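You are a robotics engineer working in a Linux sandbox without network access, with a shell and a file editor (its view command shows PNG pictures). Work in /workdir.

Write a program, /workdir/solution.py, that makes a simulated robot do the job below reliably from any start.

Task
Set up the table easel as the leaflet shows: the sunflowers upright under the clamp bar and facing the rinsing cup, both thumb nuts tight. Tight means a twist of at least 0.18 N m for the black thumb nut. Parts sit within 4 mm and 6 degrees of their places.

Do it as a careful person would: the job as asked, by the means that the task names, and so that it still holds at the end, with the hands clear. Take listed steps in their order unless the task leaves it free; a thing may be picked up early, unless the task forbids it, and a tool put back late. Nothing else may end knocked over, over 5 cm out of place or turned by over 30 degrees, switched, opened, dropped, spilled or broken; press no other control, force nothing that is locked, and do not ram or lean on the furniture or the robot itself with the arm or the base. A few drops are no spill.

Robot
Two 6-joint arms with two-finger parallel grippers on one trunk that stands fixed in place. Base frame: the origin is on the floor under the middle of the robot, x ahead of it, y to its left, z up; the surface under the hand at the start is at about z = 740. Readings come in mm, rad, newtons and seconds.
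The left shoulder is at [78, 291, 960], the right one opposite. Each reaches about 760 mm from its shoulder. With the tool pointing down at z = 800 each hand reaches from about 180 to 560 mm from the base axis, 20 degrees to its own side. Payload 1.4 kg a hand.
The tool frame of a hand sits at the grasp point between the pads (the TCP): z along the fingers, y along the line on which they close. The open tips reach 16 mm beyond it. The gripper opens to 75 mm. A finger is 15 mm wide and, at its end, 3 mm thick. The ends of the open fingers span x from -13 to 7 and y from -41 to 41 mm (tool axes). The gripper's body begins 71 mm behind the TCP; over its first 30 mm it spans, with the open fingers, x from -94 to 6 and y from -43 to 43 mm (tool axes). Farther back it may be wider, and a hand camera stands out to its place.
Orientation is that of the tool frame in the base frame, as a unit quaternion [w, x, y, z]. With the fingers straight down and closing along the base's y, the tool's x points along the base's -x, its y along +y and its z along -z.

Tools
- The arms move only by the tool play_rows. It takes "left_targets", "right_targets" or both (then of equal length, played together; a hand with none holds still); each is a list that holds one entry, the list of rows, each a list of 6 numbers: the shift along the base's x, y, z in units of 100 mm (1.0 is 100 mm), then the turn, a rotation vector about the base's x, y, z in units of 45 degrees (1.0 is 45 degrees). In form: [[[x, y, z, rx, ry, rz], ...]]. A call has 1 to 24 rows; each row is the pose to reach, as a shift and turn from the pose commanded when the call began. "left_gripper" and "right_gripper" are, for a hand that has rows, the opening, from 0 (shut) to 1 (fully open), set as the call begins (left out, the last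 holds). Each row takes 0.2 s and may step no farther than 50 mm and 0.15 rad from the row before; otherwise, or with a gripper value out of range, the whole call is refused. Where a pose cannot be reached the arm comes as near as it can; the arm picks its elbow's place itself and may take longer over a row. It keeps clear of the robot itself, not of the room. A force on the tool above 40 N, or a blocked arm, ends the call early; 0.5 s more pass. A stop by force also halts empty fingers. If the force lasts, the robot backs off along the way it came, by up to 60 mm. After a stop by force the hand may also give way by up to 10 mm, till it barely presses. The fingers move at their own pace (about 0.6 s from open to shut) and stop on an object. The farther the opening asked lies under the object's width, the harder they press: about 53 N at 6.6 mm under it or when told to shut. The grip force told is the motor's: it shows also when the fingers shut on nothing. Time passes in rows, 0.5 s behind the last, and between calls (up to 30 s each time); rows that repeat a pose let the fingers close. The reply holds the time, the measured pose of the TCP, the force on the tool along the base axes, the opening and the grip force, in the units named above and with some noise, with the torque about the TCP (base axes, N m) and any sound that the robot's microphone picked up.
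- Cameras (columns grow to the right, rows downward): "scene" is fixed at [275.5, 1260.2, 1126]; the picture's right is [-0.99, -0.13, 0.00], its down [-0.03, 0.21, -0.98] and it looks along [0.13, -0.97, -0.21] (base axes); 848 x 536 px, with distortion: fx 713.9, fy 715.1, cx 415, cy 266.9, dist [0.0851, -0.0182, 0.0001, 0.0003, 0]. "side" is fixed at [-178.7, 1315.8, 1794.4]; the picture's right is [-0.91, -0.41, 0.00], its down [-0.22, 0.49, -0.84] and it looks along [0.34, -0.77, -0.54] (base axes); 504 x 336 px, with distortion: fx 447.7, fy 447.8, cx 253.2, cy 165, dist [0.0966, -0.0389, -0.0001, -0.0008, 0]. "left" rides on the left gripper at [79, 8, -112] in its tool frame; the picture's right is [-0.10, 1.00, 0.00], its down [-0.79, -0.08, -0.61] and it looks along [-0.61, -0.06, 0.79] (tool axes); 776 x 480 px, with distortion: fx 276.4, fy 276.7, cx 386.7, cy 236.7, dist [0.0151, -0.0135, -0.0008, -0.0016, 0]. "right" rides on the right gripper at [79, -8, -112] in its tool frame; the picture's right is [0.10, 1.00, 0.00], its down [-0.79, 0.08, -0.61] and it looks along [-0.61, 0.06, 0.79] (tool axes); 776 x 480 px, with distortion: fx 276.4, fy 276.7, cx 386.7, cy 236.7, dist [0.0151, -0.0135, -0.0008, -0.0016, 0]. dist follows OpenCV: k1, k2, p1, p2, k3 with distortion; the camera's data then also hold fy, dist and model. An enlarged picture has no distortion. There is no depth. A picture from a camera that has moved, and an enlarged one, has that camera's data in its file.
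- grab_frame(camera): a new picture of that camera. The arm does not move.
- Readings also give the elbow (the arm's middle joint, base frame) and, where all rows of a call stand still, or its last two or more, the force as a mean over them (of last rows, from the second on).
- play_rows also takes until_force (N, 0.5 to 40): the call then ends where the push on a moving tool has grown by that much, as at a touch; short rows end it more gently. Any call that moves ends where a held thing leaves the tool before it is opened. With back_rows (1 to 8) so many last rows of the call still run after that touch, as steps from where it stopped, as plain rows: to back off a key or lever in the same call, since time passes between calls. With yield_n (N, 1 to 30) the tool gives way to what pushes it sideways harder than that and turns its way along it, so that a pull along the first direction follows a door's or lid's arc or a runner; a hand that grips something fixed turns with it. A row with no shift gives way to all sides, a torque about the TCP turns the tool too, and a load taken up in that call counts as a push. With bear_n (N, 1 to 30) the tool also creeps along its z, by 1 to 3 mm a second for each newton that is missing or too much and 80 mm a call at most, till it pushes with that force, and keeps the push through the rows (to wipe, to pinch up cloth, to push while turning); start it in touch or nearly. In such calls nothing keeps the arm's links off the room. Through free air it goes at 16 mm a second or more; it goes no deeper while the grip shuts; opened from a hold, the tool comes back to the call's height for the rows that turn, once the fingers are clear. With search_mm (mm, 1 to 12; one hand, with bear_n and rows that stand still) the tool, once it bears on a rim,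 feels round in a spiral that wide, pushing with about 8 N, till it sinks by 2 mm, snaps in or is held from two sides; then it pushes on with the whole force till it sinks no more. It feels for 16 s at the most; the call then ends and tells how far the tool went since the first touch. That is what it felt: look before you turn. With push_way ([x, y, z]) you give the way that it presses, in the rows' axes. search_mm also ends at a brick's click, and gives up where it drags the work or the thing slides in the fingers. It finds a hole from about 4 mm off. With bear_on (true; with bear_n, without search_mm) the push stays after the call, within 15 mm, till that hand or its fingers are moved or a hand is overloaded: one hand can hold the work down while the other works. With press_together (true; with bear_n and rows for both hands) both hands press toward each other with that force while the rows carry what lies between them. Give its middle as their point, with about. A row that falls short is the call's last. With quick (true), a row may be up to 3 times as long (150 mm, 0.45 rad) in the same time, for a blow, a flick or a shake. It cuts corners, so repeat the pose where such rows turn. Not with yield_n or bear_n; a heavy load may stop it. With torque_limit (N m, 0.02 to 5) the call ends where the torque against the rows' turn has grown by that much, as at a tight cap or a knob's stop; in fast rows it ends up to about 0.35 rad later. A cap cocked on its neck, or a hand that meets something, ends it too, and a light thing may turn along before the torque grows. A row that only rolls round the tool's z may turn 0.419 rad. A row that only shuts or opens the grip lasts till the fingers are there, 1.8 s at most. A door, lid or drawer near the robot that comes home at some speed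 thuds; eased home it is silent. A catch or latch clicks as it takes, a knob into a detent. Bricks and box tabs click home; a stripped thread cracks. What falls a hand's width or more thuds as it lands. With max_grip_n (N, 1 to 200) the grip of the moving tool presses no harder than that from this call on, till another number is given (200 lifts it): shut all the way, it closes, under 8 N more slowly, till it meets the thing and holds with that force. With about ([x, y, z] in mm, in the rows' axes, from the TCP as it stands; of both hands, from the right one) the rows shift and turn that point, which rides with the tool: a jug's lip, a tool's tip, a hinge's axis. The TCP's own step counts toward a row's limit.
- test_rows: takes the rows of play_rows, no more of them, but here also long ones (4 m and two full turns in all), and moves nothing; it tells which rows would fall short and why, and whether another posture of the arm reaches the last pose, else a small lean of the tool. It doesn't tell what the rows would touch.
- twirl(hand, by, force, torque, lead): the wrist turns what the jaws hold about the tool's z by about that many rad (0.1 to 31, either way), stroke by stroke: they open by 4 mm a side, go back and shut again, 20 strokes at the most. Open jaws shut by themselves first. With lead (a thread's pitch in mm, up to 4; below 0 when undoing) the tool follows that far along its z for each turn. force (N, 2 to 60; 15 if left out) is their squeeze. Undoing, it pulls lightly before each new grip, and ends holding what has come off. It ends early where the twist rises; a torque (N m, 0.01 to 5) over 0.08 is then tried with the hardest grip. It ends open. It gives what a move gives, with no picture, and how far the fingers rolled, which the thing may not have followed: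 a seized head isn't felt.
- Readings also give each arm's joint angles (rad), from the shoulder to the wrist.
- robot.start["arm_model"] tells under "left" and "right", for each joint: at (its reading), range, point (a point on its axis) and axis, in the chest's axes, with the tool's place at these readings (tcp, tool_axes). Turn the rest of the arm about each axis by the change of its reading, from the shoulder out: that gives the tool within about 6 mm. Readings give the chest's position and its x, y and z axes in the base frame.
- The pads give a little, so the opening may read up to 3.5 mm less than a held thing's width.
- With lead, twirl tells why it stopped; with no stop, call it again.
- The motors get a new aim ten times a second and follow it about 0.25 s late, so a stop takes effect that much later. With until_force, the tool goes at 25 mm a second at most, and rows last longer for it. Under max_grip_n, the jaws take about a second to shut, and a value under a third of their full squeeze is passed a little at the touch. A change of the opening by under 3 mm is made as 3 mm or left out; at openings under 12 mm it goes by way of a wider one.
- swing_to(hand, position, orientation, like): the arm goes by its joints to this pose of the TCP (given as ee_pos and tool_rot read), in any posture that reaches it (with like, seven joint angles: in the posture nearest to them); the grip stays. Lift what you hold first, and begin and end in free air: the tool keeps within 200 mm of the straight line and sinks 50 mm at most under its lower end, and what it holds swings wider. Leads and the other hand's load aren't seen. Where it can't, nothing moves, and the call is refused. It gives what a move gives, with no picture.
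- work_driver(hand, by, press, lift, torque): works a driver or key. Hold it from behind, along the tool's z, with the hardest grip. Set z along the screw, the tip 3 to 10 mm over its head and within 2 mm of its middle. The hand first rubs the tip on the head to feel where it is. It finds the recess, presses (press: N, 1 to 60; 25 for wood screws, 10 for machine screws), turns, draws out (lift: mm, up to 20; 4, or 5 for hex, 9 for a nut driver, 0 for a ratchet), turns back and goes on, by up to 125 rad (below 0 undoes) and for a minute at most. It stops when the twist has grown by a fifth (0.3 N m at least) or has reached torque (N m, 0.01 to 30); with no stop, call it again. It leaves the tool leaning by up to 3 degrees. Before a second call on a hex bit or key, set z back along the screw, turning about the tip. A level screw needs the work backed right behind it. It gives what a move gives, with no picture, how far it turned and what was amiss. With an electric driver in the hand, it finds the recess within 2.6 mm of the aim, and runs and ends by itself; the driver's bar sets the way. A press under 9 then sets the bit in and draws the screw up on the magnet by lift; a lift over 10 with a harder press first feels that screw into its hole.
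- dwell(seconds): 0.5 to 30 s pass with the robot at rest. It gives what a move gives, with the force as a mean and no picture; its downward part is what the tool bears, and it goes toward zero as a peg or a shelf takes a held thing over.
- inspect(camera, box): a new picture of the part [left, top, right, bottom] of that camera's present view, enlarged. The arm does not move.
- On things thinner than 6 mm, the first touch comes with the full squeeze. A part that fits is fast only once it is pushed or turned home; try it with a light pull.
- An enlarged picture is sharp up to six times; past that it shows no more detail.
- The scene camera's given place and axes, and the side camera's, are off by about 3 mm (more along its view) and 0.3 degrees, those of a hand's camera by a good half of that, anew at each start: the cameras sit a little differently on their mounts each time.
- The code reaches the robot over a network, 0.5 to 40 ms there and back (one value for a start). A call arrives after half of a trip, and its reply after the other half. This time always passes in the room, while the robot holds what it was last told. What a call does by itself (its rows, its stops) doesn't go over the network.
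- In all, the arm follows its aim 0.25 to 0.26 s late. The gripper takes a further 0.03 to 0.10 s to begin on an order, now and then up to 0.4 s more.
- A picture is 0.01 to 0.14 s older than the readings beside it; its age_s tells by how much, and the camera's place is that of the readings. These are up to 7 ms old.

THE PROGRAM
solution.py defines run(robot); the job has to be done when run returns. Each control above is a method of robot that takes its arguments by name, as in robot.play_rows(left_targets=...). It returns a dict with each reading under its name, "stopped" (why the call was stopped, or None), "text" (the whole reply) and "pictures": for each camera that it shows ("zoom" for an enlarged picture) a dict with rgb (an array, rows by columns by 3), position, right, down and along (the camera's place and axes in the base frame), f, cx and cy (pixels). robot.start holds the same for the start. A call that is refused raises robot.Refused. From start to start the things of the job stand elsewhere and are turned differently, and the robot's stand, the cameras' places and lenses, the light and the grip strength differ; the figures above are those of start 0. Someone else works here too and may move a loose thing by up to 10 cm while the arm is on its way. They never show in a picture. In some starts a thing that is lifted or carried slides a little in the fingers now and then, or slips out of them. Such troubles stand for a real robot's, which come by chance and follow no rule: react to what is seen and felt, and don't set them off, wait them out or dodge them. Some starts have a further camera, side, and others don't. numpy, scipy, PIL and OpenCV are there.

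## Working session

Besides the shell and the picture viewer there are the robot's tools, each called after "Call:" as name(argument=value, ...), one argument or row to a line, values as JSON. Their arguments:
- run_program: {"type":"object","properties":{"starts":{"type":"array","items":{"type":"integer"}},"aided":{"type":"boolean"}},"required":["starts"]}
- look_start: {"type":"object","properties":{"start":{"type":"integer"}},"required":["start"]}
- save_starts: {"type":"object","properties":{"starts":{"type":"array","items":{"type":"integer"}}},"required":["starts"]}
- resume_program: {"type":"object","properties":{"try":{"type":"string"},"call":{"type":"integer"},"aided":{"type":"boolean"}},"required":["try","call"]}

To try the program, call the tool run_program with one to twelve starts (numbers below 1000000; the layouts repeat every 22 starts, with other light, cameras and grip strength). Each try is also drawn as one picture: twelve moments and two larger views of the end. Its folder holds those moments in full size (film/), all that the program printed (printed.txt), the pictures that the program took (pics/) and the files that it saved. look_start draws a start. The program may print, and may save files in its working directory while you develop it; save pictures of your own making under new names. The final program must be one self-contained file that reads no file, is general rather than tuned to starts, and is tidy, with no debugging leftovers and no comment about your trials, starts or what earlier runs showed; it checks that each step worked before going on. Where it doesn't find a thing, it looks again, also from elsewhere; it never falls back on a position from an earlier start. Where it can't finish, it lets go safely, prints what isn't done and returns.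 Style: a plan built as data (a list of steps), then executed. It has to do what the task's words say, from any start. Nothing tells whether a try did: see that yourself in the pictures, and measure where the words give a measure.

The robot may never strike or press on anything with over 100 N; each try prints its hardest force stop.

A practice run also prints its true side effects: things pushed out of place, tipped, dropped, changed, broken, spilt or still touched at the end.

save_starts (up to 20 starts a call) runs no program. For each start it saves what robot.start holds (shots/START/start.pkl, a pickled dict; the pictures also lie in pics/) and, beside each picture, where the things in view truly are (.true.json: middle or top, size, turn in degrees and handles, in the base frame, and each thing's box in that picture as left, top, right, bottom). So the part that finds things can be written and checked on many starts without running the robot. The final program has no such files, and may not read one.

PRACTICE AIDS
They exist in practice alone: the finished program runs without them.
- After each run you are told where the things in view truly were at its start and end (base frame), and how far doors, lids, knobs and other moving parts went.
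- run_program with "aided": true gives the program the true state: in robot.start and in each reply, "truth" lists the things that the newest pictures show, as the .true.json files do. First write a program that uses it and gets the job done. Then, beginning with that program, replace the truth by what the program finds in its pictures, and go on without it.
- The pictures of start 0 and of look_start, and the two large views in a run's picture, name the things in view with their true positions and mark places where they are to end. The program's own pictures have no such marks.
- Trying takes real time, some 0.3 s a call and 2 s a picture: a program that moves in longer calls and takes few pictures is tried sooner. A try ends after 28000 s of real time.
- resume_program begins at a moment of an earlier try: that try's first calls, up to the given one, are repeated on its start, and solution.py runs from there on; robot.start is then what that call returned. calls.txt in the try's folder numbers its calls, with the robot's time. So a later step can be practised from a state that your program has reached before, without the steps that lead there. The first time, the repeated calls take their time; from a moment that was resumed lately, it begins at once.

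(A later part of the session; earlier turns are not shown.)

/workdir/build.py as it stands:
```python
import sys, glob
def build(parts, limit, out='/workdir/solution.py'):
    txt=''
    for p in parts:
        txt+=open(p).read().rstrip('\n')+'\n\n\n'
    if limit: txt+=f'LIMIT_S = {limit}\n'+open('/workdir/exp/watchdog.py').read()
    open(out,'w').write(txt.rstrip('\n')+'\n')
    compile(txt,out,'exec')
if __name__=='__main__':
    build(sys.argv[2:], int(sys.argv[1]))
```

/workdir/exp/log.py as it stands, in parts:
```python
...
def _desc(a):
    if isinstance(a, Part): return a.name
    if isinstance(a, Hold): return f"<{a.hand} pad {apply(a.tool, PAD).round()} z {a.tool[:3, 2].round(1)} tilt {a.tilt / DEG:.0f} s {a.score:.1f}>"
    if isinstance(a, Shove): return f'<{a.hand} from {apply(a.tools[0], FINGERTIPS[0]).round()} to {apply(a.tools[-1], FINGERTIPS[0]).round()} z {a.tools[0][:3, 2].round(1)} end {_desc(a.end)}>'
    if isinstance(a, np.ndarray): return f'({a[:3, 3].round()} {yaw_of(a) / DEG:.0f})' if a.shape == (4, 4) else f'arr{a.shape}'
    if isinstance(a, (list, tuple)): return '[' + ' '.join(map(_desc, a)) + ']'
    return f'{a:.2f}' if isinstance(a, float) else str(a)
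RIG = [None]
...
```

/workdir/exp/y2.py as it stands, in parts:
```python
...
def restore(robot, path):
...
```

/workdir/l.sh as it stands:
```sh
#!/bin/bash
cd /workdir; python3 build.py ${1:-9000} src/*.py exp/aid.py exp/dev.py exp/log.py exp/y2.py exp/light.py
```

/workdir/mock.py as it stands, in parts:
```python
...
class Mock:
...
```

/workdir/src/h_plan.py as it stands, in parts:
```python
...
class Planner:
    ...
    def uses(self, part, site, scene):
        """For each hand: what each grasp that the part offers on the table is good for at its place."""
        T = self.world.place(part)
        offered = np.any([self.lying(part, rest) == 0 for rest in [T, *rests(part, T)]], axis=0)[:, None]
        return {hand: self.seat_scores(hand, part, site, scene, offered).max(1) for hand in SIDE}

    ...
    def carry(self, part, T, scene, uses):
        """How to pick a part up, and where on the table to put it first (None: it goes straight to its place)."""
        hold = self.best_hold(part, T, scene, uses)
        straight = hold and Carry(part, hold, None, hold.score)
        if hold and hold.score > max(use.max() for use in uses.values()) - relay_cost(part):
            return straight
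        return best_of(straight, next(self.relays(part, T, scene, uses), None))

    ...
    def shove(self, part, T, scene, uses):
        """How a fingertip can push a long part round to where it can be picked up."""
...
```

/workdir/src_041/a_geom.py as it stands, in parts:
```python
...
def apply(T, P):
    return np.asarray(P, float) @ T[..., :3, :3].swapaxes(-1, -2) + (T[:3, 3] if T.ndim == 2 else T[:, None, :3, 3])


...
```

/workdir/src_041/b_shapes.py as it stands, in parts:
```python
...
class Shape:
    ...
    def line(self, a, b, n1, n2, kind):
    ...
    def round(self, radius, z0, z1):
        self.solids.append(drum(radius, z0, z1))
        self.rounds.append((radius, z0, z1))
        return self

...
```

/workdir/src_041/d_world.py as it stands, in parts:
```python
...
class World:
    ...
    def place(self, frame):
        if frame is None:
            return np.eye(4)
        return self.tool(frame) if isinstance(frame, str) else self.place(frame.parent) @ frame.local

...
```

```bash
cd /workdir; cat src/l_job.py src/f_rig.py; cat exp/dev.py exp/log.py
```

```text
# ---------------------------------------------------------------- the job

Step = namedtuple("Step", "text action part")
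ATTEMPTS = 8
LOOKOUTS = [{hand: inverse(hand, pose((x, y * s, z), tool_axes(heading * s, lean))) for hand, s in SIDE.items()}
            for x, y, z, heading, lean in ((330, 280, 1080, -0.15, 0.6), (300, 440, 1080, 0.2, 0.55),
                                           (420, 200, 1100, -0.3, 0.5))]


def succeeds(text, action, *arguments, tries=1):
    """Try something; whatever keeps it from working is reported, so that the arms can still be brought to safety."""
    for _ in range(tries):
        try:
            action(*arguments)
            return True
        except Exception as trouble:
            print(f"{text}: {trouble}")
    return False


class Job:
    """The actions that the plan's steps are made of; each can be taken up again after a setback."""

    def __init__(self, robot):
        self.world = World(robot.start)
        self.rig, self.planner = Rig(robot, self.world), Planner(self.world)
        self.eyes, self.finder = Eyes(self.rig), Finder(self.rig)
        self.hands = Hands(self.rig, self.eyes, self.planner)
        self.wrench, self.foot = Wrench(self.hands), self.hands.foot

    # Finding

    def look_from(self, postures, thorough=False):
        """Take each free hand to the first of its postures that it has a way to, and look."""
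        for hand, some in postures.items():
            for q in () if self.world.held(hand) else some:
                space = self.hands.space(hand)
                way = space.clearance(q[None])[0] > CRUISE and space.route(self.world.q[hand], q, 120)
                if way:
                    self.hands.go(hand, way)
                    break
        self.finder.scan(list(SIDE) + self.eyes.fixed, thorough)

    def locate(self, parts):
        """Find those of the parts whose place is not known, looking from ever more places."""
        for round_ in range(len(LOOKOUTS) + 3):
            for part in parts:
                if not part.sure and part.parent is self.foot and self.foot.sure:
                    self.hands.trace(part)
            missing = [part for part in parts if not part.sure]
            if not missing:
                return
            postures = {hand: [q] for hand, q in LOOKOUTS[round_ - 1].items()} if 0 < round_ <= len(LOOKOUTS) else {}
            if round_ > len(LOOKOUTS) and missing[0].last is not None:
                target = np.r_[missing[0].last[:2], TABLE]
                postures = {hand: self.eyes.viewpoints(hand, target, (330,), (45, 70))[round_ % 2::6] for hand in SIDE}
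            self.look_from(postures, thorough=round_ > 1)
        missing = [part.kind for part in parts if not part.sure]
        if missing:
            raise Setback("cannot find the " + ", ".join(missing))

    # Steps

    def survey(self, _):
        self.look_from({})
        self.look_from({hand: [q] for hand, q in LOOKOUTS[0].items()})
        self.locate([self.foot] + [self.world.parts[name] for name in SEATS])
        self.planner.rim = self.finder.rim()

    def take_stock(self, part):
        """Free the hands and make sure of the foot and of the parts from this one on; returns their names."""
        names = list(SEATS)[list(SEATS).index(part.name):]
        self.empty_hands()
        self.locate([self.foot] + [self.world.parts[name] for name in names])
        return names

    def gather(self, part):
        """While the foot is bare, bring nearer those parts from this one on that the easel will get in the way of."""
        for _ in range(4):
            names = self.take_stock(part)
            move = Siting(self.planner).early_move(self.world.place(self.foot), names)
            if not move:
                break
            self.hands.convey(move)

    def site(self, part):
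        """Move the foot if the steps from this part on are easier with it elsewhere; tells whether it did."""
        names, siting = self.take_stock(part), Siting(self.planner)
        move = siting.best(self.world.place(self.foot), names)[1]
        if not move or siting.rating(move[1][-1], part.name) == HOPELESS:
            return False
        self.hands.move_foot(*move)
        return True

    def fetch(self, part):
        """Get a part in hand, by a hold with which it can go on to its place; returns the hand."""
        hands, planner = self.hands, self.planner
        for _ in range(6):
            self.locate([self.foot, part])
            for hand in SIDE:
                if self.world.held(hand) is part and (hands.engaged(part) or hands.prospects(hand).max() > NONE):
                    return hand
            self.empty_hands()
            if part.parent is self.foot:
                move = planner.regrip(part, hands.seat(part), planner.scene(part))
            else:
                move = planner.transfer(part, self.world.place(self.foot), planner.scene(part))
            if isinstance(move, Hold):
                hands.grasp(part, move)
            elif move:
                hands.convey(move)
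            elif not self.site(part):
                break
        raise Setback(f"found no way to take the {part.kind} to its place")

    def fit(self, part):
        hands = self.hands
        self.locate([self.foot, part])
        if part.parent is self.foot and hands.height(part) < 3.0:
            return hands.inspect(part, self.eyes.fixed + list(SIDE))
        hand = self.fetch(part)
        if not hands.engaged(part):
            hands.bring(hand)
        hands.insert(hand)
        hands.release(hand, self.foot)
        hands.inspect(part, ["scene", OTHER[hand], hand])

    def screw(self, part):
        self.locate([self.foot, part])
        if part.parent is not self.foot:
            hand = self.fetch(part)
            if not self.hands.engaged(part):
                self.hands.bring(hand)
            self.wrench.start(hand)
        self.wrench.tighten(part)

    def finish(self, _):
        self.locate([self.foot])
        self.stand_back()
        self.hands.disturb(1.0)
        self.hands.confirm([self.foot], self.eyes.fixed)

    # When something goes wrong

    def set_aside(self, hand):
        self.hands.put_down(hand, self.planner.aside(self.hands.grips[hand], self.world.held(hand)))

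    def empty_hands(self):
        for hand in SIDE:
            if self.world.held(hand):
                self.set_aside(hand)

    def stand_back(self):
        self.empty_hands()
        for hand in SIDE:
            self.hands.park(hand)

    def recover(self, attempt):
        """Look round and free the arms for another try; every other time a held part is put down, to be taken anew."""
        hands, world = self.hands, self.world
        self.look_from({})
        for hand in SIDE:
            part = world.held(hand)
            if part is self.foot:
                spot = flat_pose(*world.place(part)[:2, 3], yaw_of(world.place(part)))
                hands.touch_down(hand, spot)
                hands.let_stand(hand, spot)
            elif part and hands.caught(part):
                hands.release(hand, self.foot).sure = False
            elif part:
                if hands.engaged(part):
                    hands.lift_out(hand)
                if attempt % 2:
                    self.set_aside(hand)
            elif hands.space(hand).clearance(world.q[hand][None])[0] < 12:
                if self.rig.reply[hand + "_grasp_force"] > 3.0:
                    hands.open(hand, world.opening[hand])
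                hands.withdraw(hand)

    def carry_out(self, step):
        """Do a step, trying again after each setback, with ever more varied grasps; tells whether it is done."""
        for attempt in range(ATTEMPTS):
            self.planner.whim = 0.8 * max(attempt - 1, 0)
            if succeeds(step.text, step.action, self, self.world.parts.get(step.part)):
                return True
            succeeds("make ready again", self.recover, attempt, tries=2)
        succeeds("let go and stand back", self.stand_back, tries=3)
        return False


PLAN = [Step("find the parts", Job.survey, None),
        Step("stand the foot within reach", Job.site, "post1"),
        Step("lay the other parts within reach", Job.gather, "ledge"),
        Step("put the first upright into the foot", Job.fit, "post1"),
        Step("put the second upright into the foot", Job.fit, "post2"),
        Step("stand the easel within reach", Job.site, "ledge"),
        Step("slide the ledge down the uprights", Job.fit, "ledge"),
        Step("stand the canvas in the ledge", Job.fit, "canvas"),
        Step("slide the clamp bar onto the canvas", Job.fit, "clamp"),
        Step("put the head bar on the studs", Job.fit, "head"),
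        Step("tighten the first thumb nut", Job.screw, "nut1"),
        Step("tighten the second thumb nut", Job.screw, "nut2"),
        Step("set the rinsing cup in its recess", Job.fit, "cup"),
        Step("take the hands clear", Job.finish, None)]


def run(robot):
    job = Job(robot)
    for done, step in enumerate(PLAN):
        if not job.carry_out(step):
            print("Not done: " + "; ".join(step.text for step in PLAN[done:]))
            return
    print("The easel is set up.")
# ---------------------------------------------------------------- moving and looking

ROW_SHIFT, ROW_TURN, ROWS = 49.0, 0.147, 24
FRICTION = np.array([0.2, 0.75, 0.65, 0.55, 0.5, 0.4]) * DEG
FLEX, ASTRAY = 0.08, 9.0 * DEG
STIFFNESS = np.array([70.0, 70.0, 60.0, 18.0, 22.0, 14.0]) * 1000


class Setback(Exception):
    """Something did not work out."""


class Drive:
    """Keeps, for one arm, the commanded pose and how far each joint trails its command."""

    def __init__(self, hand, q):
        self.hand, self.aim = hand, forward(hand, q)
        self.way, self.strain = np.zeros(6), np.zeros(6)
        self.lead = np.column_stack([np.zeros(6), FRICTION])
        self.spread = np.array([np.diag([0.5 * DEG, 0.2 * DEG]) ** 2] * 6)

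    def command(self, path, strain):
        """The commanded poses that drag the joints along a path, and strain them so much besides."""
        path = np.vstack([path[0], path[1:] + strain])
        if slack(path).min() < min(slack(path[0]), 0.0) - 0.02:
            raise Setback(f"the {self.hand} arm cannot reach so far")
        commands, last, self.strain = [], path[0].copy(), strain
        for q in path[1:]:
            moving = np.abs(q - last) > 0.02 * DEG
            self.way[moving], last[moving] = np.sign(q - last)[moving], q[moving]
            commands.append(q + self.lead[:, 0] + self.way * self.lead[:, 1])
        return forward(self.hand, np.clip(commands, Q_LOW + 0.002, Q_HIGH - 0.002))

    def astray(self, q):
        return np.abs(inverse(self.hand, self.aim) - self.strain - q).max() > ASTRAY

    def learn(self, before, q):
        trail, travel = inverse(self.hand, self.aim) - q, min(np.linalg.norm(q - before), 1.0)
        for k in np.flatnonzero(self.way):
            self.spread[k] += np.diag([0.3 * DEG, 0.1 * DEG]) ** 2 * (travel + 0.03)
            h = np.array([1.0, self.way[k]])
            gain = self.spread[k] @ h / (h @ self.spread[k] @ h + (0.18 * DEG) ** 2)
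            self.lead[k] += gain * (trail[k] - h @ self.lead[k])
            self.spread[k] -= np.outer(gain, h @ self.spread[k])
        self.lead[:, 1] = np.clip(self.lead[:, 1], 0.5 * FRICTION, 2.0 * FRICTION)

    def reset(self, q):
        """After a stop the command is only known to lie near the arm."""
        self.aim, self.way, self.strain = forward(self.hand, q), np.zeros(6), np.zeros(6)
        self.lead[:, 0] = 0.0
        self.spread[:, 0, 0] += (0.7 * DEG) ** 2


class Rig:
    """The robot's controls, in terms of postures and true poses."""

    def __init__(self, robot, world):
        self.robot, self.world, self.reply = robot, world, robot.start
        self.drives = {hand: Drive(hand, world.q[hand]) for hand in SIDE}

    def read(self, reply):
        self.reply = reply
        for hand in SIDE:
            q = joints_of(hand, reply[hand + "_joint angles"])
            points, axes, T = chain(hand, q)
            J = np.cross(axes, T[:3, 3] - points).T
            miss = reply[hand + "_ee_pos"] - T[:3, 3]
            self.world.moved(hand, q + J.T @ np.linalg.solve(J @ J.T + 4000 * np.eye(3), miss))
            self.world.opening[hand] = reply[hand + "_width"]
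        return reply.get("stopped")

    def play(self, hand, poses, opening=None, **options):
        """Send commanded poses as rows; tells why the robot stopped early, if it did."""
        drive, steps = self.drives[hand], []
        for A, B in zip([drive.aim, *poses], poses):
            d, r = gap(A, B)
            n = int(max(np.linalg.norm(d) / ROW_SHIFT, np.linalg.norm(r) / ROW_TURN)) + 1
            steps += [between(A, B, k / n) for k in range(1, n + 1)]
        self.world.flexed(hand, np.zeros(6))
        if opening is not None:
            options[hand + "_gripper"] = float(np.clip(opening / 75.0, 0.0, 1.0))
        for first in range(0, len(steps), ROWS):
            moves = [gap(drive.aim, T) for T in steps[first:first + ROWS]]
            rows = [np.r_[d / 100, r / (45 * DEG)].tolist() for d, r in moves]
            try:
                stopped = self.read(self.robot.play_rows(**{hand + "_targets": [rows]}, **options))
            except self.robot.Refused as refusal:
                raise Setback(f"a move was refused: {refusal}") from None
            drive.aim = steps[first:first + ROWS][-1]
            if not stopped and drive.astray(self.world.q[hand]):
                stopped = "it fell short of its aim"
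            if stopped:
                drive.reset(self.world.q[hand])
                return stopped
        return None

    def follow(self, hand, postures, pace=1.0, **options):
        """Move through the postures, at a share of the top speed and gently at both ends."""
        drive, before = self.drives[hand], self.world.q[hand]
        corners = [before, *postures]
        fine = np.vstack([before] + [np.linspace(a, b, int(np.abs(b - a).max() / 0.02) + 2)[1:]
                                     for a, b in zip(corners, corners[1:])])
        T = forward(hand, fine)
        turns = np.arccos(np.clip(((T[1:, :3, :3] * T[:-1, :3, :3]).sum((1, 2)) - 1) / 2, -1, 1))
        shifts = np.linalg.norm(np.diff(T[:, :3, 3], axis=0), axis=1)
        length = np.r_[0.0, np.cumsum(np.maximum(shifts / 42.0, turns / 0.125) + 1e-9)] / pace
        count = int(length[-1] + 1.9) if length[-1] > 0.3 else 1
        speeds = np.minimum(np.minimum(np.arange(count) + 1.0, count - np.arange(count) - 0.4) / 2, 1.0)
        times = np.r_[0.0, np.cumsum(speeds)] / speeds.sum() * length[-1]
        path = np.column_stack([np.interp(times, length, column) for column in fine.T])
        stopped = self.play(hand, drive.command(path, np.zeros(6)), **options)
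        if not stopped:
            drive.learn(before, self.world.q[hand])
        return stopped

    def slide(self, hand, *targets, pace=0.6, **options):
        """Move the tool on straight lines through true poses."""
        poses = []
        for A, B in zip([self.world.tool(hand), *targets], targets):
            d, r = gap(A, B)
            n = int(max(np.linalg.norm(d) / 12.0, np.linalg.norm(r) / 0.06)) + 1
            poses += [between(A, B, k / n) for k in range(1, n + 1)]
        return self.follow(hand, self.world.joints(hand, np.array(poses)), pace, **options)

    def settle(self, hand, T, point, shift=0.4, turn=0.4, tries=5):
        """Bring the tool to a pose, with a point that is fixed to it within `shift` mm; tells how far off it is."""
        for attempt in range(tries + 1):
            now = self.world.tool(hand)
            miss = apply(now @ inv(T), point) - point
            off = max(np.linalg.norm(miss * (1, 1, 0.4)), np.linalg.norm(gap(now, T)[1]) / DEG * shift / turn)
            if off < shift or attempt == tries or self.slide(hand, T, pace=0.3):
                return off

    def bear(self, hand, poses, point, force, **options):
        """Move through true poses in touch with something, pushing at a point with a force besides."""
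        points, axes, _ = chain(hand, self.world.q[hand])
        strain = np.cross(axes, point - points) @ force / STIFFNESS
        path = np.vstack([self.world.q[hand], self.world.joints(hand, np.array(poses))])
        stopped = self.play(hand, self.drives[hand].command(path, strain), **options)
        self.world.flexed(hand, FLEX * (self.world.q[hand] - path[-1] - strain))
        return stopped

    def grip(self, hand, opening, rows=1, **options):
        return self.play(hand, [self.drives[hand].aim] * rows, opening, **options)

    def picture(self, camera, box=None):
        if box is None:
            picture = self.robot.grab_frame(camera=camera)["pictures"][camera]
        else:
            picture = self.robot.inspect(camera=camera, box=box)["pictures"]["zoom"]
        return View(picture)
import pickle, time
np.set_printoptions(precision=2, suppress=True, linewidth=170)
class Spy:
    def __init__(s, robot, n=0):
        s._r, s.start, s.n, s.truth, s.last = robot, robot.start, n, {}, None
    def __getattr__(s, k):
        f = getattr(s._r, k)
        if not callable(f) or k == 'Refused': return f
        def call(**kw):
            r = f(**kw); s.n += 1; s.last = r
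            if r.get('truth'): s.truth = r['truth']
            if r.get('stopped'): print(f'  [{s.n}] {k} stopped:', r['stopped'])
            return r
        return call
def save_state(rig, name, extra=None):
    w = rig.world
    d = dict(x=w.x, P=w.P, q=w.q, play=w.play, mount=w.mount, opening=w.opening, n=rig.robot.n, extra=extra,
             lens={k: {a: b for a, b in v.__dict__.items() if a not in ('rgb', 'smooth')} for k, v in w.lens.items()},
             parts={k: {**{a: b for a, b in p.__dict__.items() if a not in ('shape', 'parent')}, 'parent': ('P', p.parent.name) if isinstance(p.parent, Part) else p.parent} for k, p in w.parts.items()},
             drives={h: dict(d.__dict__) for h, d in rig.drives.items()}, wextra={k: v for k, v in w.__dict__.items() if k in ('table',)})
    pickle.dump(d, open(name + '.pkl', 'wb')); print(f'## saved {name} at call {rig.robot.n}')
def load_state(robot, path):
    d = pickle.load(open(path, 'rb'))
    w = World(pickle.load(open('/workdir/shots/0/start.pkl', 'rb')))
    for k in ('x', 'P', 'q', 'play', 'mount', 'opening'): setattr(w, k, d[k])
    w.__dict__.update(d.get('wextra', {}))
    w.lens = {}
    for k, v in d['lens'].items():
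        w.lens[k] = View.__new__(View); w.lens[k].__dict__.update(v)
    for k, v in d['parts'].items():
        w.parts[k].__dict__.update(v)
        if isinstance(v['parent'], tuple): w.parts[k].parent = w.parts[v['parent'][1]]
    rig = Rig(Spy(robot, d['n']), w)
    for h, v in d['drives'].items(): rig.drives[h].__dict__.update(v)
    return rig, d['extra']
def shot(rig, cam, points, name, parts=None, learn=True):
    w = rig.world
    box = None if points is None else w.lens[cam].box(apply(inv(w.camera(cam)), np.array(points, float)))
    if points is not None and box is None: print('  not in view', cam, name); return
    v = rig.picture(cam, box); r = w.see(v, cam, parts) if learn else {}
    cv2.imwrite(f'o_{name}.png', overlay(w, v, cam)); cv2.imwrite(f'r_{name}.png', v.rgb[:, :, ::-1])
    print('  shot', name, cam, {k: round(f.found, 2) for k, f in r.items()})
    return r
def cube(c, r): return np.array(c) + r * np.vstack([np.eye(3), -np.eye(3)])
def rel(w, a, b, point=(0, 0, 0)):
    T = inv(w.place(b)) @ w.place(a); s = np.sqrt(np.diag(w.spread(a, b, apply(w.place(a), point))))
    return f'{apply(T, point)} rot {rotvec(T[:3, :3]) / DEG} sd {s[:3]} {s[3:] / DEG}'
def feel(rig, h):
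    r = rig.reply; return f"F {np.array(r[h + '_contact_force'])} M {np.array(r[h + '_ft_torque'])} w {r[h + '_width']} g {r[h + '_grasp_force']} t {r['time']}"
def goto(rig, h, T, **kw):
    w = rig.world; p = w.held(h); t = time.time()
    sp = Space(w, h, w.opening[h], [(p.shape, p.local)] if p else [])
    q = w.joints(h, T)
    assert slack(q) > 0, (h, q / DEG)
    way = sp.route(w.q[h], q)
    print(f'  route {h} {None if way is None else len(way)} {time.time() - t:.2f}s clear {sp.clearance(np.array([w.q[h], q]))}')
    assert way is not None
    return rig.follow(h, way[1:], **kw)
def aimcam(w, h, eye, target):
    best = None
    for a in np.arange(0, 2 * math.pi, 0.1):
        z = unit(np.array(target, float) - eye); x = unit(np.cross(z, EZ)); R = np.column_stack([x, np.cross(z, x), z]) @ rot(EZ * a) @ rot(-EX * 0.35)
        T = pose(eye, R) @ inv(w.mount[h]); q = w.joints(h, T); s = min(slack(q), 0.3) - 0.02 * abs(wrap(a))
        if best is None or s > best[0]: best = (s, T)
    return best[1]
_load_state = load_state
def load_state(robot, path):
    rig, extra = _load_state(robot, path)
    if type(robot).__name__ == 'Mock': robot.adopt(rig)
    return rig, extra
def _spread(self, a, b, point):
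    J = np.linalg.solve(carry(pose(point)), self.sensitivity(a) - self.sensitivity(b))
    return J @ self.P @ J.T
World.spread = _spread
import functools
_T0 = time.time()
def _desc(a):
    if isinstance(a, Part): return a.name
    if isinstance(a, Hold): return f"<{a.hand} pad {apply(a.tool, PAD).round()} z {a.tool[:3, 2].round(1)} tilt {a.tilt / DEG:.0f} s {a.score:.1f}>"
    if isinstance(a, Shove): return f'<{a.hand} from {apply(a.tools[0], FINGERTIPS[0]).round()} to {apply(a.tools[-1], FINGERTIPS[0]).round()} z {a.tools[0][:3, 2].round(1)} end {_desc(a.end)}>'
    if isinstance(a, np.ndarray): return f'({a[:3, 3].round()} {yaw_of(a) / DEG:.0f})' if a.shape == (4, 4) else f'arr{a.shape}'
    if isinstance(a, (list, tuple)): return '[' + ' '.join(map(_desc, a)) + ']'
    return f'{a:.2f}' if isinstance(a, float) else str(a)
RIG = [None]
def stamp():
    r = RIG[0]; return f"[{r.robot.n} {r.reply['time']:.0f}s {time.time() - _T0:.0f}r]"
def traced(cls, name, after=None, before=True):
    f = getattr(cls, name)
    @functools.wraps(f)
    def g(self, *a, **k):
        if before: print(stamp(), name, ' '.join(map(_desc, a)), flush=True)
        r = f(self, *a, **k)
        if after: after(self, r, *a, **k)
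        return r
    setattr(cls, name, g)
HANDS = [None]
def state(hand):
    H = HANDS[0]; p = H.world.held(hand); r = H.rig.reply
    if not p or p.name not in SEATS: return ''
    try: h = H.height(p)
    except TypeError: return ''
    D = inv(H.seat(p, h)) @ H.world.place(p)
    return f"h {h:.1f} d {D[:2, 3]} r {rotvec(D[:3, :3]) / DEG} F {np.array(r[hand + '_contact_force'])} M {np.array(r[hand + '_ft_torque'])}"
def inhand(hand):
    H = HANDS[0]; p = H.world.held(hand); D = pose(-PAD) @ p.local @ H.grips[hand].tool @ pose(PAD)
    return f"inhand {D[:3, 3]} {rotvec(D[:3, :3]) / DEG} foot {H.world.place(H.foot)[:2, 3]} {yaw_of(H.world.place(H.foot)) / DEG:.1f}"
for _n in ('lose', 'trace', 'lift_out', 'grasp', 'put_down', 'shove', 'move_foot', 'bring', 'align', 'sink', 'release', 'park', 'station'): traced(Hands, _n)
traced(Hands, 'shut', lambda s, r, p, h, *a: print('   shut', s.world.opening[h.hand], s.rig.reply[h.hand + '_grasp_force']), False)
traced(Hands, 'review', lambda s, r, h, *a, **k: print('  ', inhand(h), state(h)[:45]), False)
traced(Hands, 'inspect', lambda s, r, p, c: print('   SEATED', p.name, np.array(s.misfit(p, 0.0)), rel(s.world, p, s.foot)), False)
traced(Rig, "bear", lambda s, r, h, poses, point, force, **k: s.world.held(h) and print(f"     bear {len(poses)} {-force[2]:.0f}N", state(h)), False)
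traced(Rig, 'settle', lambda s, r, h, *a: print(f'     settle {r:.2f}', state(h)), False)
_reconsider = Eyes.reconsider
def _reconsider_logged(self, parts, verdicts, before):
    if all(v.clear for v in verdicts): return verdicts
    n = RIG[0].robot.n; keep, KEEP[0] = KEEP[0], False; w = self.world; was = {p: w.place(p) for p in parts}
    if keep: pickle.dump(dict(world=world_dump(w), before=before, parts=[p.name for p in parts], views=[({**{a: b for a, b in v.__dict__.items() if a not in ('rgb', 'smooth')}, 'png': cv2.imencode('.png', v.rgb)[1]}, c) for v, c in self.views]), open(f'case{n:04d}.pkl', 'wb'))
    r = _reconsider(self, parts, verdicts, before); KEEP[0] = keep
    print('     DOUBT', n, '; '.join(f"{p.name} {a.best:.2f}/{a.found:.0f} -> {b.best:.2f}/{b.found:.0f} {b.clear} moved {np.abs(apply(w.place(p), p.shape.corners) - apply(was[p], p.shape.corners)).max():.1f}" for p, a, b in zip(parts, verdicts, r) if not a.clear))
    if keep and r is not verdicts:
        for k, (v, c) in enumerate(self.views): cv2.imwrite(f'o{n:04d}_{k}.jpg', overlay(w, v, c), [cv2.IMWRITE_JPEG_QUALITY, 85])
    return r
Eyes.reconsider = _reconsider_logged
def world_dump(w):
    return dict(world={a: b for a, b in w.__dict__.items() if a not in ('parts', 'lens')},
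                lens={c: {a: b for a, b in v.__dict__.items() if a not in ('rgb', 'smooth')} for c, v in w.lens.items()},
                parts={c: {**{a: b for a, b in p.__dict__.items() if a not in ('shape', 'parent')}, 'parent': ('P', p.parent.name) if isinstance(p.parent, Part) else p.parent} for c, p in w.parts.items()})
KEEP = [True]
def _saw(w, r, view, camera, parts=None):
    n = RIG[0].robot.n
    print(f'     see {n} {camera}', ' '.join(f'{k}:{f.found:.2f}' for k, f in r.items()))
    if KEEP[0]: cv2.imwrite(f'o{n:04d}.jpg', overlay(w, view, camera), [cv2.IMWRITE_JPEG_QUALITY, 85])
traced(World, 'see', _saw, False)
traced(Rig, 'grip', lambda s, r, h, o, *a, **k: print(f"     grip {o:.0f} -> {s.world.opening[h]} {s.reply[h + '_grasp_force']}N t {s.reply['time']}"), False)
traced(Finder, 'scan', lambda s, r, *a: print('   scanned:', ' '.join(f"{p.name}{apply(s.world.place(p), p.shape.middle).round().astype(int).tolist()}{yaw_of(s.world.place(p)) / DEG:.0f}".replace(' ', '') if p.sure else p.name + ':?' for p in s.world.parts.values())), False)
traced(Job, 'recover')
traced(Wrench, 'start'); traced(Wrench, 'tighten'); traced(Wrench, 'approach')
def _turned(s, r, hand, seat, tool, start, end, press, **k):
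    D = inv(seat) @ s.world.tool(hand) @ inv(tool); rep = s.rig.reply; lever = s.world.tool(hand)[:3, 3] - seat[:3, 3]
    tw = rep[hand + '_ft_torque'][2] + np.cross(lever / 1000, rep[hand + '_contact_force'])[2]
    print(f"     TURN {end / DEG:.0f} got {-yaw_of(D) / DEG:.1f} d {D[:3, 3]} tilt {math.acos(min(D[2, 2], 1)) / DEG:.1f} F {np.array(rep[hand + '_contact_force'])} M {np.array(rep[hand + '_ft_torque'])} tw {tw:.2f} w {rep[hand + '_width']} {'SOUND ' + rep['text'][-80:] if 'sound' in rep['text'].lower() else ''}")
traced(Wrench, 'turn', _turned, False)
traced(Wrench, 'take', lambda s, r, p, hold, h, f: print(stamp(), f"TAKE h {h:.2f} seen {s.hands.height(p):.1f} w {s.world.opening[hold.hand]} foot {s.world.place(s.hands.foot)[:2, 3]} {yaw_of(s.world.place(s.hands.foot)) / DEG:.1f} q {(s.world.q[hold.hand] / DEG).round()}"), False)
def _sited(s, r, here, names, patience=12):
    if patience == 12:
        site = r[1][1][-1] if r[1] else here
        print(stamp(), f'SITE {_desc(here)} -> {_desc(site)} score {r[0]:.1f} evals {len(s.ratings)}', ' '.join(f'{n}:{s.ratings.get((site.tobytes(), n), 0):.1f}' for n in names))
traced(Siting, 'best', _sited, False)
def succeeds(text, action, *arguments, tries=1):
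    for _ in range(tries):
        try:
            action(*arguments); return True
        except Setback as trouble:
            print(f"{text}: {trouble}")
        except Exception as trouble:
            traceback.print_exc(file=sys.stdout); print(f"make BUG {text}: {trouble!r}")
    return False
def _played(s, r, hand, poses, *a, **k):
    if r: print('   STOPPED', r, '| aim', (inverse(hand, poses[-1]) / DEG).round(), 'is', (s.world.q[hand] / DEG).round(), 'raw', s.reply[hand + '_joint angles'], 'poses', len(poses), '|', s.reply.get('text', '')[:300].replace('\n', ' '))
    if r and KEEP[0]: pickle.dump((hand, np.array(poses), {a: b for a, b in s.reply.items() if a != 'pictures'}), open(f'stop{s.robot.n:04d}.pkl', 'wb'))
traced(Rig, 'play', _played, False)
traced(Siting, 'early_move', lambda s, r, *a: r and print(f'   EARLY {r.part.name} {type(r).__name__} -> {r.score:.1f}'), False)
```

```bash
cd /workdir; cat exp/y2.py exp/light.py; cat mock.py | head -120; ls runs/043_start85 | head -50
```

```text
import sys, traceback, os
RESUME = {}
HIDE_SIDE = False
UNTIL = open('/workdir/until.txt').read().strip() if os.path.exists('/workdir/until.txt') else None
def snapshot(job, name, k):
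    parts = job.rig, job.eyes, job.finder
    robot, views, reply = job.rig.robot, job.eyes.views, job.rig.reply
    job.rig.robot, job.eyes.views = None, []
    job.rig.reply = {a: b for a, b in reply.items() if a not in ('pictures', 'truth')}
    w = job.world
    d = dict(k=k, n=robot.n, world={a: b for a, b in w.__dict__.items() if a not in ('parts', 'lens')},
             lens={c: {a: b for a, b in v.__dict__.items() if a not in ('rgb', 'smooth')} for c, v in w.lens.items()},
             parts={c: {**{a: b for a, b in p.__dict__.items() if a not in ('shape', 'parent')}, 'parent': ('P', p.parent.name) if isinstance(p.parent, Part) else p.parent} for c, p in w.parts.items()},
             drives={h: dict(v.__dict__) for h, v in job.rig.drives.items()}, rim=job.planner.rim, patches=job.finder.patches,
             grips={h: tuple(v) for h, v in job.hands.grips.items()}, reply=job.rig.reply)
    pickle.dump(d, open(name + '.pkl', 'wb')); print(f'## saved {name} at call {robot.n}')
    job.rig.robot, job.eyes.views, job.rig.reply = robot, views, reply
def restore(robot, path):
    path, _, lost = path.partition('+')
    d = pickle.load(open(path, 'rb'))
    class First: start = pickle.load(open('/workdir/shots/0/start.pkl', 'rb'))
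    job = Job(First); w = job.world; job.rig.robot = Spy(robot, d['n']); job.rig.reply = d['reply']
    w.__dict__.update(d['world']); w.lens = {}
    for c, v in d['lens'].items(): w.lens[c] = View.__new__(View); w.lens[c].__dict__.update(v)
    job.eyes.fixed = [c for c in ('scene', 'side') if c in w.lens]
    for c, v in d['parts'].items():
        w.parts[c].__dict__.update(v)
        if isinstance(v['parent'], tuple): w.parts[c].parent = w.parts[v['parent'][1]]
    for h, v in d['drives'].items(): job.rig.drives[h].__dict__.update(v)
    job.planner.rim, job.finder.patches, job.hands.grips = d['rim'], d['patches'], {h: Hold(*v) for h, v in d['grips'].items()}
    if type(robot).__name__ == 'Mock': robot.adopt(job.rig)
    if lost:
        job.rig.read(robot.start); p = w.parts[lost]; p.last = np.array([520., -200, 1000])
        p.rest, p.local, p.parent, p.sure, p.dropped = p.local, None, None, False, True
        for h in SIDE: job.rig.drives[h].reset(w.q[h])
    return job, d['k']
_bring = Hands.bring
def _bring_and_save(self, hand):
    _bring(self, hand); snapshot(JOB[0], 'over_' + self.world.held(hand).name, JOB[1])
Hands.bring = _bring_and_save
JOB = [None, 0]
def run(robot):
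    out = sys.stdout; sys.stdout = open('log.txt', 'w', buffering=1); last = 'done'
    path, UNTIL = None, None
    if 'arm_model' not in robot.start or robot.start['time'] > 0.5:
        path, _, UNTIL = min((l.split() for l in open('/workdir/resume.txt') if l.strip()), key=lambda l: abs(float(l[1]) - robot.start['time']))
    try:
        if not path and HIDE_SIDE and int(robot.start['pictures']['scene']['rgb'][::50, ::50].sum()) % 2 and type(robot).__name__ != 'Mock':
            robot.start['pictures'].pop('side', None)
        job, first = restore(robot, path) if path else (Job(Spy(robot)), 0)
        last += '' if 'side' in job.world.lens else ' (no side)'
        RIG[0], HANDS[0], JOB[0] = job.rig, job.hands, job
        for k, step in list(enumerate(PLAN))[first:]:
            if UNTIL and step.part == UNTIL: break
            JOB[1] = k; print('=====', stamp(), step.text)
            if not job.carry_out(step): last = 'GAVE UP: ' + step.text; break
            snapshot(job, f'step{k:02d}', k + 1)
    except BaseException:
        traceback.print_exc(file=sys.stdout); last = 'CRASH: ' + traceback.format_exc().strip().split('\n')[-1]
    sys.stdout = out
    setbacks = [l.strip()[-75:] for l in open('log.txt') if any(l.startswith(s.text + ':') for s in PLAN) or l.startswith(('make ', 'let go'))]
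    print(last, '|', len(setbacks), 'setbacks', setbacks[:2])
KEEP[0] = False
CALLS = []
_spy_getattr = Spy.__getattr__
def _spy_logged(s, k):
    f = _spy_getattr(s, k)
    if not callable(f) or k == 'Refused': return f
    def call(**kw):
        r = f(**kw)
        d = RIG[0].drives if RIG[0] else {}
        CALLS.append((s.n, k, kw, {a: b for a, b in r.items() if a != 'pictures'}, {h: (v.aim.copy(), v.lead.copy()) for h, v in d.items()}))
        return r
    return call
Spy.__getattr__ = _spy_logged
def _trailed(s, r, hand, poses, *a, **k):
    trail = (inverse(hand, poses[-1]) - s.world.q[hand]) / DEG
    if np.abs(trail).max() > 4: print('   TRAIL', s.robot.n, hand, trail.round(1), 'lead', (s.drives[hand].lead[:, 0] / DEG).round(1), 'q', (s.world.q[hand] / DEG).round())
traced(Rig, 'play', _trailed, False)
_run_plain = run
def run(robot):
    try: _run_plain(robot)
    finally: pickle.dump(CALLS, open('calls.pkl', 'wb'))
def _truth(name):
    kind = dict(post='upright', ledge='ledge', clamp='clamp', head='head bar', nut='thumb nut', cup='cup', canvas='canvas').get(PARTS[name], name)
    return [(t['centre'], t.get('yaw'), t.get('tilt')) for t in RIG[0].robot.truth if kind in t['name']]
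def _adopted(s, r, p, *a):
    T = s.world.place(p); print(f'   ADOPT {p.name} {apply(T, p.shape.middle).round()} x {T[:3, 0]} up {T[:3, 2]} TRUTH {_truth(p.name) if RIG[0].robot.truth else ""}')
traced(Finder, 'adopt', _adopted, False)
import pickle, json, glob, time, os, sys
import solution as S, numpy as np
from scipy.spatial.transform import Rotation
WIDTH=[0]
if hasattr(S,'Hands'):
    _shut=S.Hands.shut
    def shut(self,part,hold,*a): WIDTH[0]=hold.width-0.8; return _shut(self,part,hold,*a)
    S.Hands.shut=shut; S.World.see=lambda *a,**k:{}; S.FRICTION*=0.01; S.KEEP[0]=False
    def scan(self,*a):
        if not self.world.parts['foot'].known: S.aid_init(self.world,self.rig.robot.start['truth'],1.0); leaflet(self.world); jitter(self.world); P=self.rim(); lo,hi=P.min(0)-(25,60),P.max(0)+(25,60); self.patches=[np.rint((np.array([[lo],[(lo[0],hi[1])],[hi],[(hi[0],lo[1])]])-S.MAP_CORNER)/S.MAP_CELL).astype(np.int32)]*3
        for p in self.world.present(): p.sure=True
    S.Finder.scan=scan; S.Eyes.watch=lambda *a,**k:[]; _sink=S.Hands.sink; S.STIFFNESS*=1000
if hasattr(S,'Wrench'):
    _draw=S.Wrench.draw
    def draw(self,hand,*a):
        m=self.rig.robot._r; m.r[hand+'_ft_torque']=[0,0,0.6 if len(a[-1])>10 else 0.1]; r=_draw(self,hand,*a); m.r[hand+'_ft_torque']=[0,0,0]; return r
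    S.Wrench.draw=draw
def leaflet(w):
    p=w.parts['leaflet']
    if p.known: return
    plan=S.FloorPlan({q:w.place(q) for q in w.present()},np.array([[0,-800,0],[1100,-800,0],[1100,800,0],[0,800,0.]]))
    rng=np.random.default_rng(int(abs(w.parts['cup'].local[0,3])))
    for k in range(300):
        T=S.flat_pose(rng.uniform(650,780+k/3),rng.uniform(-220,55),rng.uniform(-101,-81)*S.DEG)
        if plan.room(p.shape,T[None],99)[0]>15: break
    w.put(p,None,T,S.doubt(1,1))
JIT=[None]
def jitter(w):
    if JIT[0] is None: return
    rng=np.random.default_rng(JIT[0]); shift=np.r_[rng.normal(0,5,2),0]
    for p in w.present(): p.local=S.shifted(p.local,shift)
    for name in rng.choice(list(S.SEATS)+['foot'],2,replace=False):
        if name=='canvas': continue
        p=w.parts[name]; P=np.vstack([S.apply(q.local,q.shape.corners) for q in w.present()])
        plan=S.FloorPlan({q:w.place(q) for q in w.present() if q is not p},P)
        for k in range(100):
            a=rng.uniform(0,7); m=S.apply(p.local,p.shape.middle); T=S.shifted(S.turned(p.local,S.EZ*rng.normal(0,0.15),m),rng.uniform(30,100)*np.array([np.cos(a),np.sin(a),0]))
            if plan.room(p.shape,T[None],15)[0]>10 and np.hypot(*(S.apply(T,p.shape.middle)[:2]))<820: print('MOVED',name,(T-p.local)[:2,3].round()); p.local=T; break
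class Mock:
    Refused=type('Refused',(Exception,),{})
    def __init__(s,n):
        s.start=pickle.load(open(f'/workdir/shots/{n}/start.pkl','rb'))
        th={}
        for f in glob.glob(f'/workdir/shots/{n}/pics/*.true.json'):
            for t in json.load(open(f))['things']: th[(t['name'],tuple(t['centre']))]=t
        s.start['truth']=list(th.values()); s.n=0; s.rows=0; s.r=dict(s.start,**{'left_mean force':[0,0,0],'right_mean force':[0,0,0]},left_ft_torque=[0,0,0],right_ft_torque=[0,0,0],time=0,stopped=None,pictures={},text='')
        s.T={h:S.forward(h,S.joints_of(h,s.start[h+'_joint angles'])) for h in S.SIDE}
    def play_rows(s,**k):
        s.n+=1
        for h in S.SIDE:
            if h+'_targets' in k:
                rows=np.array(k[h+'_targets'][0]); s.rows+=len(rows); assert len(rows)<=24
                r=rows[-1]; T=s.T[h]; s.T[h]=T=S.pose(T[:3,3]+100*r[:3],S.rot(r[3:]*np.pi/4)@T[:3,:3]); q=S.inverse(h,T); sg=S.SIDE[h]
                s.r[h+'_joint angles']=[-sg*q[0],q[1],0,q[2],q[3],sg*q[4]+np.pi/2,sg*q[5]]; s.r[h+'_ee_pos']=list(T[:3,3])
                if h+'_gripper' in k: s.r[h+'_width']=75*k[h+'_gripper'] or WIDTH[0]; s.r[h+'_grasp_force']=50
        return dict(s.r)
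    def adopt(s,rig):
        for h in S.SIDE:
            s.T[h]=rig.drives[h].aim; s.play_rows(**{h+'_targets':[[[0]*6]],h+'_gripper':rig.world.opening[h]/75})
    def dwell(s,**k): return dict(s.r)
    def pic(s,c): p=dict(s.start['pictures'][c]); p['rgb']=p['rgb']*0; return p
    def grab_frame(s,camera): s.n+=1; return dict(pictures={camera:s.pic(camera)})
    def inspect(s,camera,box): s.n+=1; return dict(pictures={'zoom':s.pic(camera)})
if __name__=='__main__':
    os.chdir('/tmp')
    for n in map(int,sys.argv[1:]):
        JIT[0]=n if n>=22 else None; m=Mock(n%22); t=time.time(); S.run(m); print(n,m.n,m.rows,round(time.time()-t),flush=True); os.system(f'mkdir -p mk{n}; mv log.txt step*.pkl mk{n}/')
calls.pkl
calls.txt
film
film.png
log.txt
over_canvas.pkl
over_clamp.pkl
over_ledge.pkl
over_post1.pkl
over_post2.pkl
pics
printed.txt
solution.py
step00.pkl
step01.pkl
step02.pkl
step03.pkl
step04.pkl
step05.pkl
step06.pkl
step07.pkl
step08.pkl
```

```bash
cd /workdir; cat > t80.py <<'E'
import sys, time, numpy as np, mock, solution as S, cv2
def draw(scene, move, name):
    img = np.full((900, 700, 3), 255, np.uint8)
    px = lambda P: np.rint(np.c_[(P[:, 0] - 150), 450 - P[:, 1]]).astype(np.int32)
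    for p, T in scene.items():
        for s in p.shape.solids: cv2.fillConvexPoly(img, cv2.convexHull(px(S.apply(T, s.corners))), (180, 180, 180) if not move or p is not move.part else (60, 120, 200))
    if isinstance(move, S.Shove):
        for s in move.part.shape.solids: cv2.polylines(img, [cv2.convexHull(px(S.apply(move.end, s.corners)))], True, (0, 160, 0), 1)
        tips = np.array([min(S.apply(T, S.FINGERTIPS), key=lambda c: c[2]) for T in move.tools])
        cv2.polylines(img, [px(tips)], False, (0, 0, 255), 2); cv2.circle(img, tuple(px(tips)[0].tolist()), 4, (0, 0, 0), -1)
        T = move.tools[0]; cv2.line(img, *map(tuple, px(np.array([T[:3, 3], T[:3, 3] - 100 * T[:3, 2]])).tolist()), (255, 0, 0), 1)
    cv2.imwrite(name, img)
for k, arg in enumerate(sys.argv[1:]):
    path, name = arg.split(':')
    m = mock.Mock(0); job, _ = S.restore(m, path); S.RIG[0] = job.rig
    w, pl = job.world, job.planner; part = w.parts[name]
    T, scene = w.place(part), pl.scene(part)
    site = w.place(job.foot)
    t = time.time(); uses = pl.uses(part, site, scene); c = pl.carry(part, T, scene, uses); t1 = time.time()
    s = pl.shove(part, T, scene, uses); t2 = time.time()
    print(arg, S._desc(T), 'carry', c and round(c.score, 1), f'{t1 - t:.1f}s', 'shove', s and (S._desc(s), round(s.score, 1), len(s.tools)), f'{t2 - t1:.1f}s', flush=True)
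    draw({**scene, part: T}, s, f'/tmp/sh{k}.png')
E
./l.sh 11000; export OMP_NUM_THREADS=1 OPENBLAS_NUM_THREADS=1; grep -l " haul " runs/04*/log.txt runs/03*/log.txt 2>/dev/null | while read f; do echo $f; grep " haul " $f | head -2; done; timeout 500 python3 t80.py runs/043_start85/step01.pkl:head runs/043_start85/step08.pkl:head runs/041_start63/step08.pkl:head
```

```text
runs/041_start63/log.txt
[366 412s 727r] haul <right from [611. -77. 766.] to [651. -77. 766.] z [ 0.5  0.5 -0.7] end ([ 623. -140.  740.] 70)>
[382 426s 749r] haul <right from [648. -65. 766.] to [688. -65. 766.] z [ 0.6  0.5 -0.7] end ([ 654. -129.  740.] 60)>
runs/041_start71/log.txt
[119 146s 405r] haul <right from [ 335. -267.  768.] to [ 304. -242.  768.] z [ 0.1  0.1 -1. ] end ([ 288. -318.  740.] 98)>
runs/043_start85/log.txt
[36 52s 244r] haul <right from [608. -70. 766.] to [662. -25. 766.] z [ 0.7  0.3 -0.7] end ([632. -90. 740.] 68)>
[375 404s 674r] haul <right from [ 653. -151.  764.] to [ 622. -176.  764.] z [ 0.5  0.3 -0.8] end ([ 632. -127.  740.] 70)>
runs/030_start107/log.txt
[426 434s 740r] haul <right from [608. -75. 766.] to [648. -75. 766.] z [ 0.5  0.5 -0.7] end ([ 620. -138.  740.] 70)>
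[441 447s 757r] haul <right from [603. -75. 764.] to [643. -75. 764.] z [ 0.6  0.2 -0.8] end ([ 614. -136.  740.] 72)>
runs/030_start111/log.txt
[204 254s 501r] haul <right from [ 688. -409.  779.] to [ 754. -433.  779.] z [ 0.7  0.1 -0.7] end ([ 711. -372.  740.] -56)>
[256 370s 642r] haul <right from [ 654. -278.  777.] to [ 579. -148.  777.] z [ 0.4 -0.6 -0.7] end ([ 614. -204.  740.] -66)>
runs/034_start59/log.txt
[58 65s 228r] haul <left from [327. -80. 754.] to [252.  50. 754.] z [ 0.2  0.  -1. ] end ([221.  72. 747.] -125)>
runs/043_start85/step01.pkl:head ([ 603. -139.  740.] 92) carry None 0.1s shove ('<right from [579. -68. 753.] to [637. -67. 753.] z [ 0.5  0.4 -0.8] end ([ 634. -145.  740.] 68)>', np.float64(-5.9), 7) 0.1s
runs/043_start85/step08.pkl:head ([650. -99. 740.] 82) carry None 0.1s shove None 1.8s
runs/041_start63/step08.pkl:head ([ 605. -144.  740.] 92) carry None 0.2s shove ('<right from [577. -85. 743.] to [635. -85. 743.] z [ 0.5  0.2 -0.9] end ([ 637. -149.  740.] 68)>', np.float64(-5.1), 7) 1.0s
```

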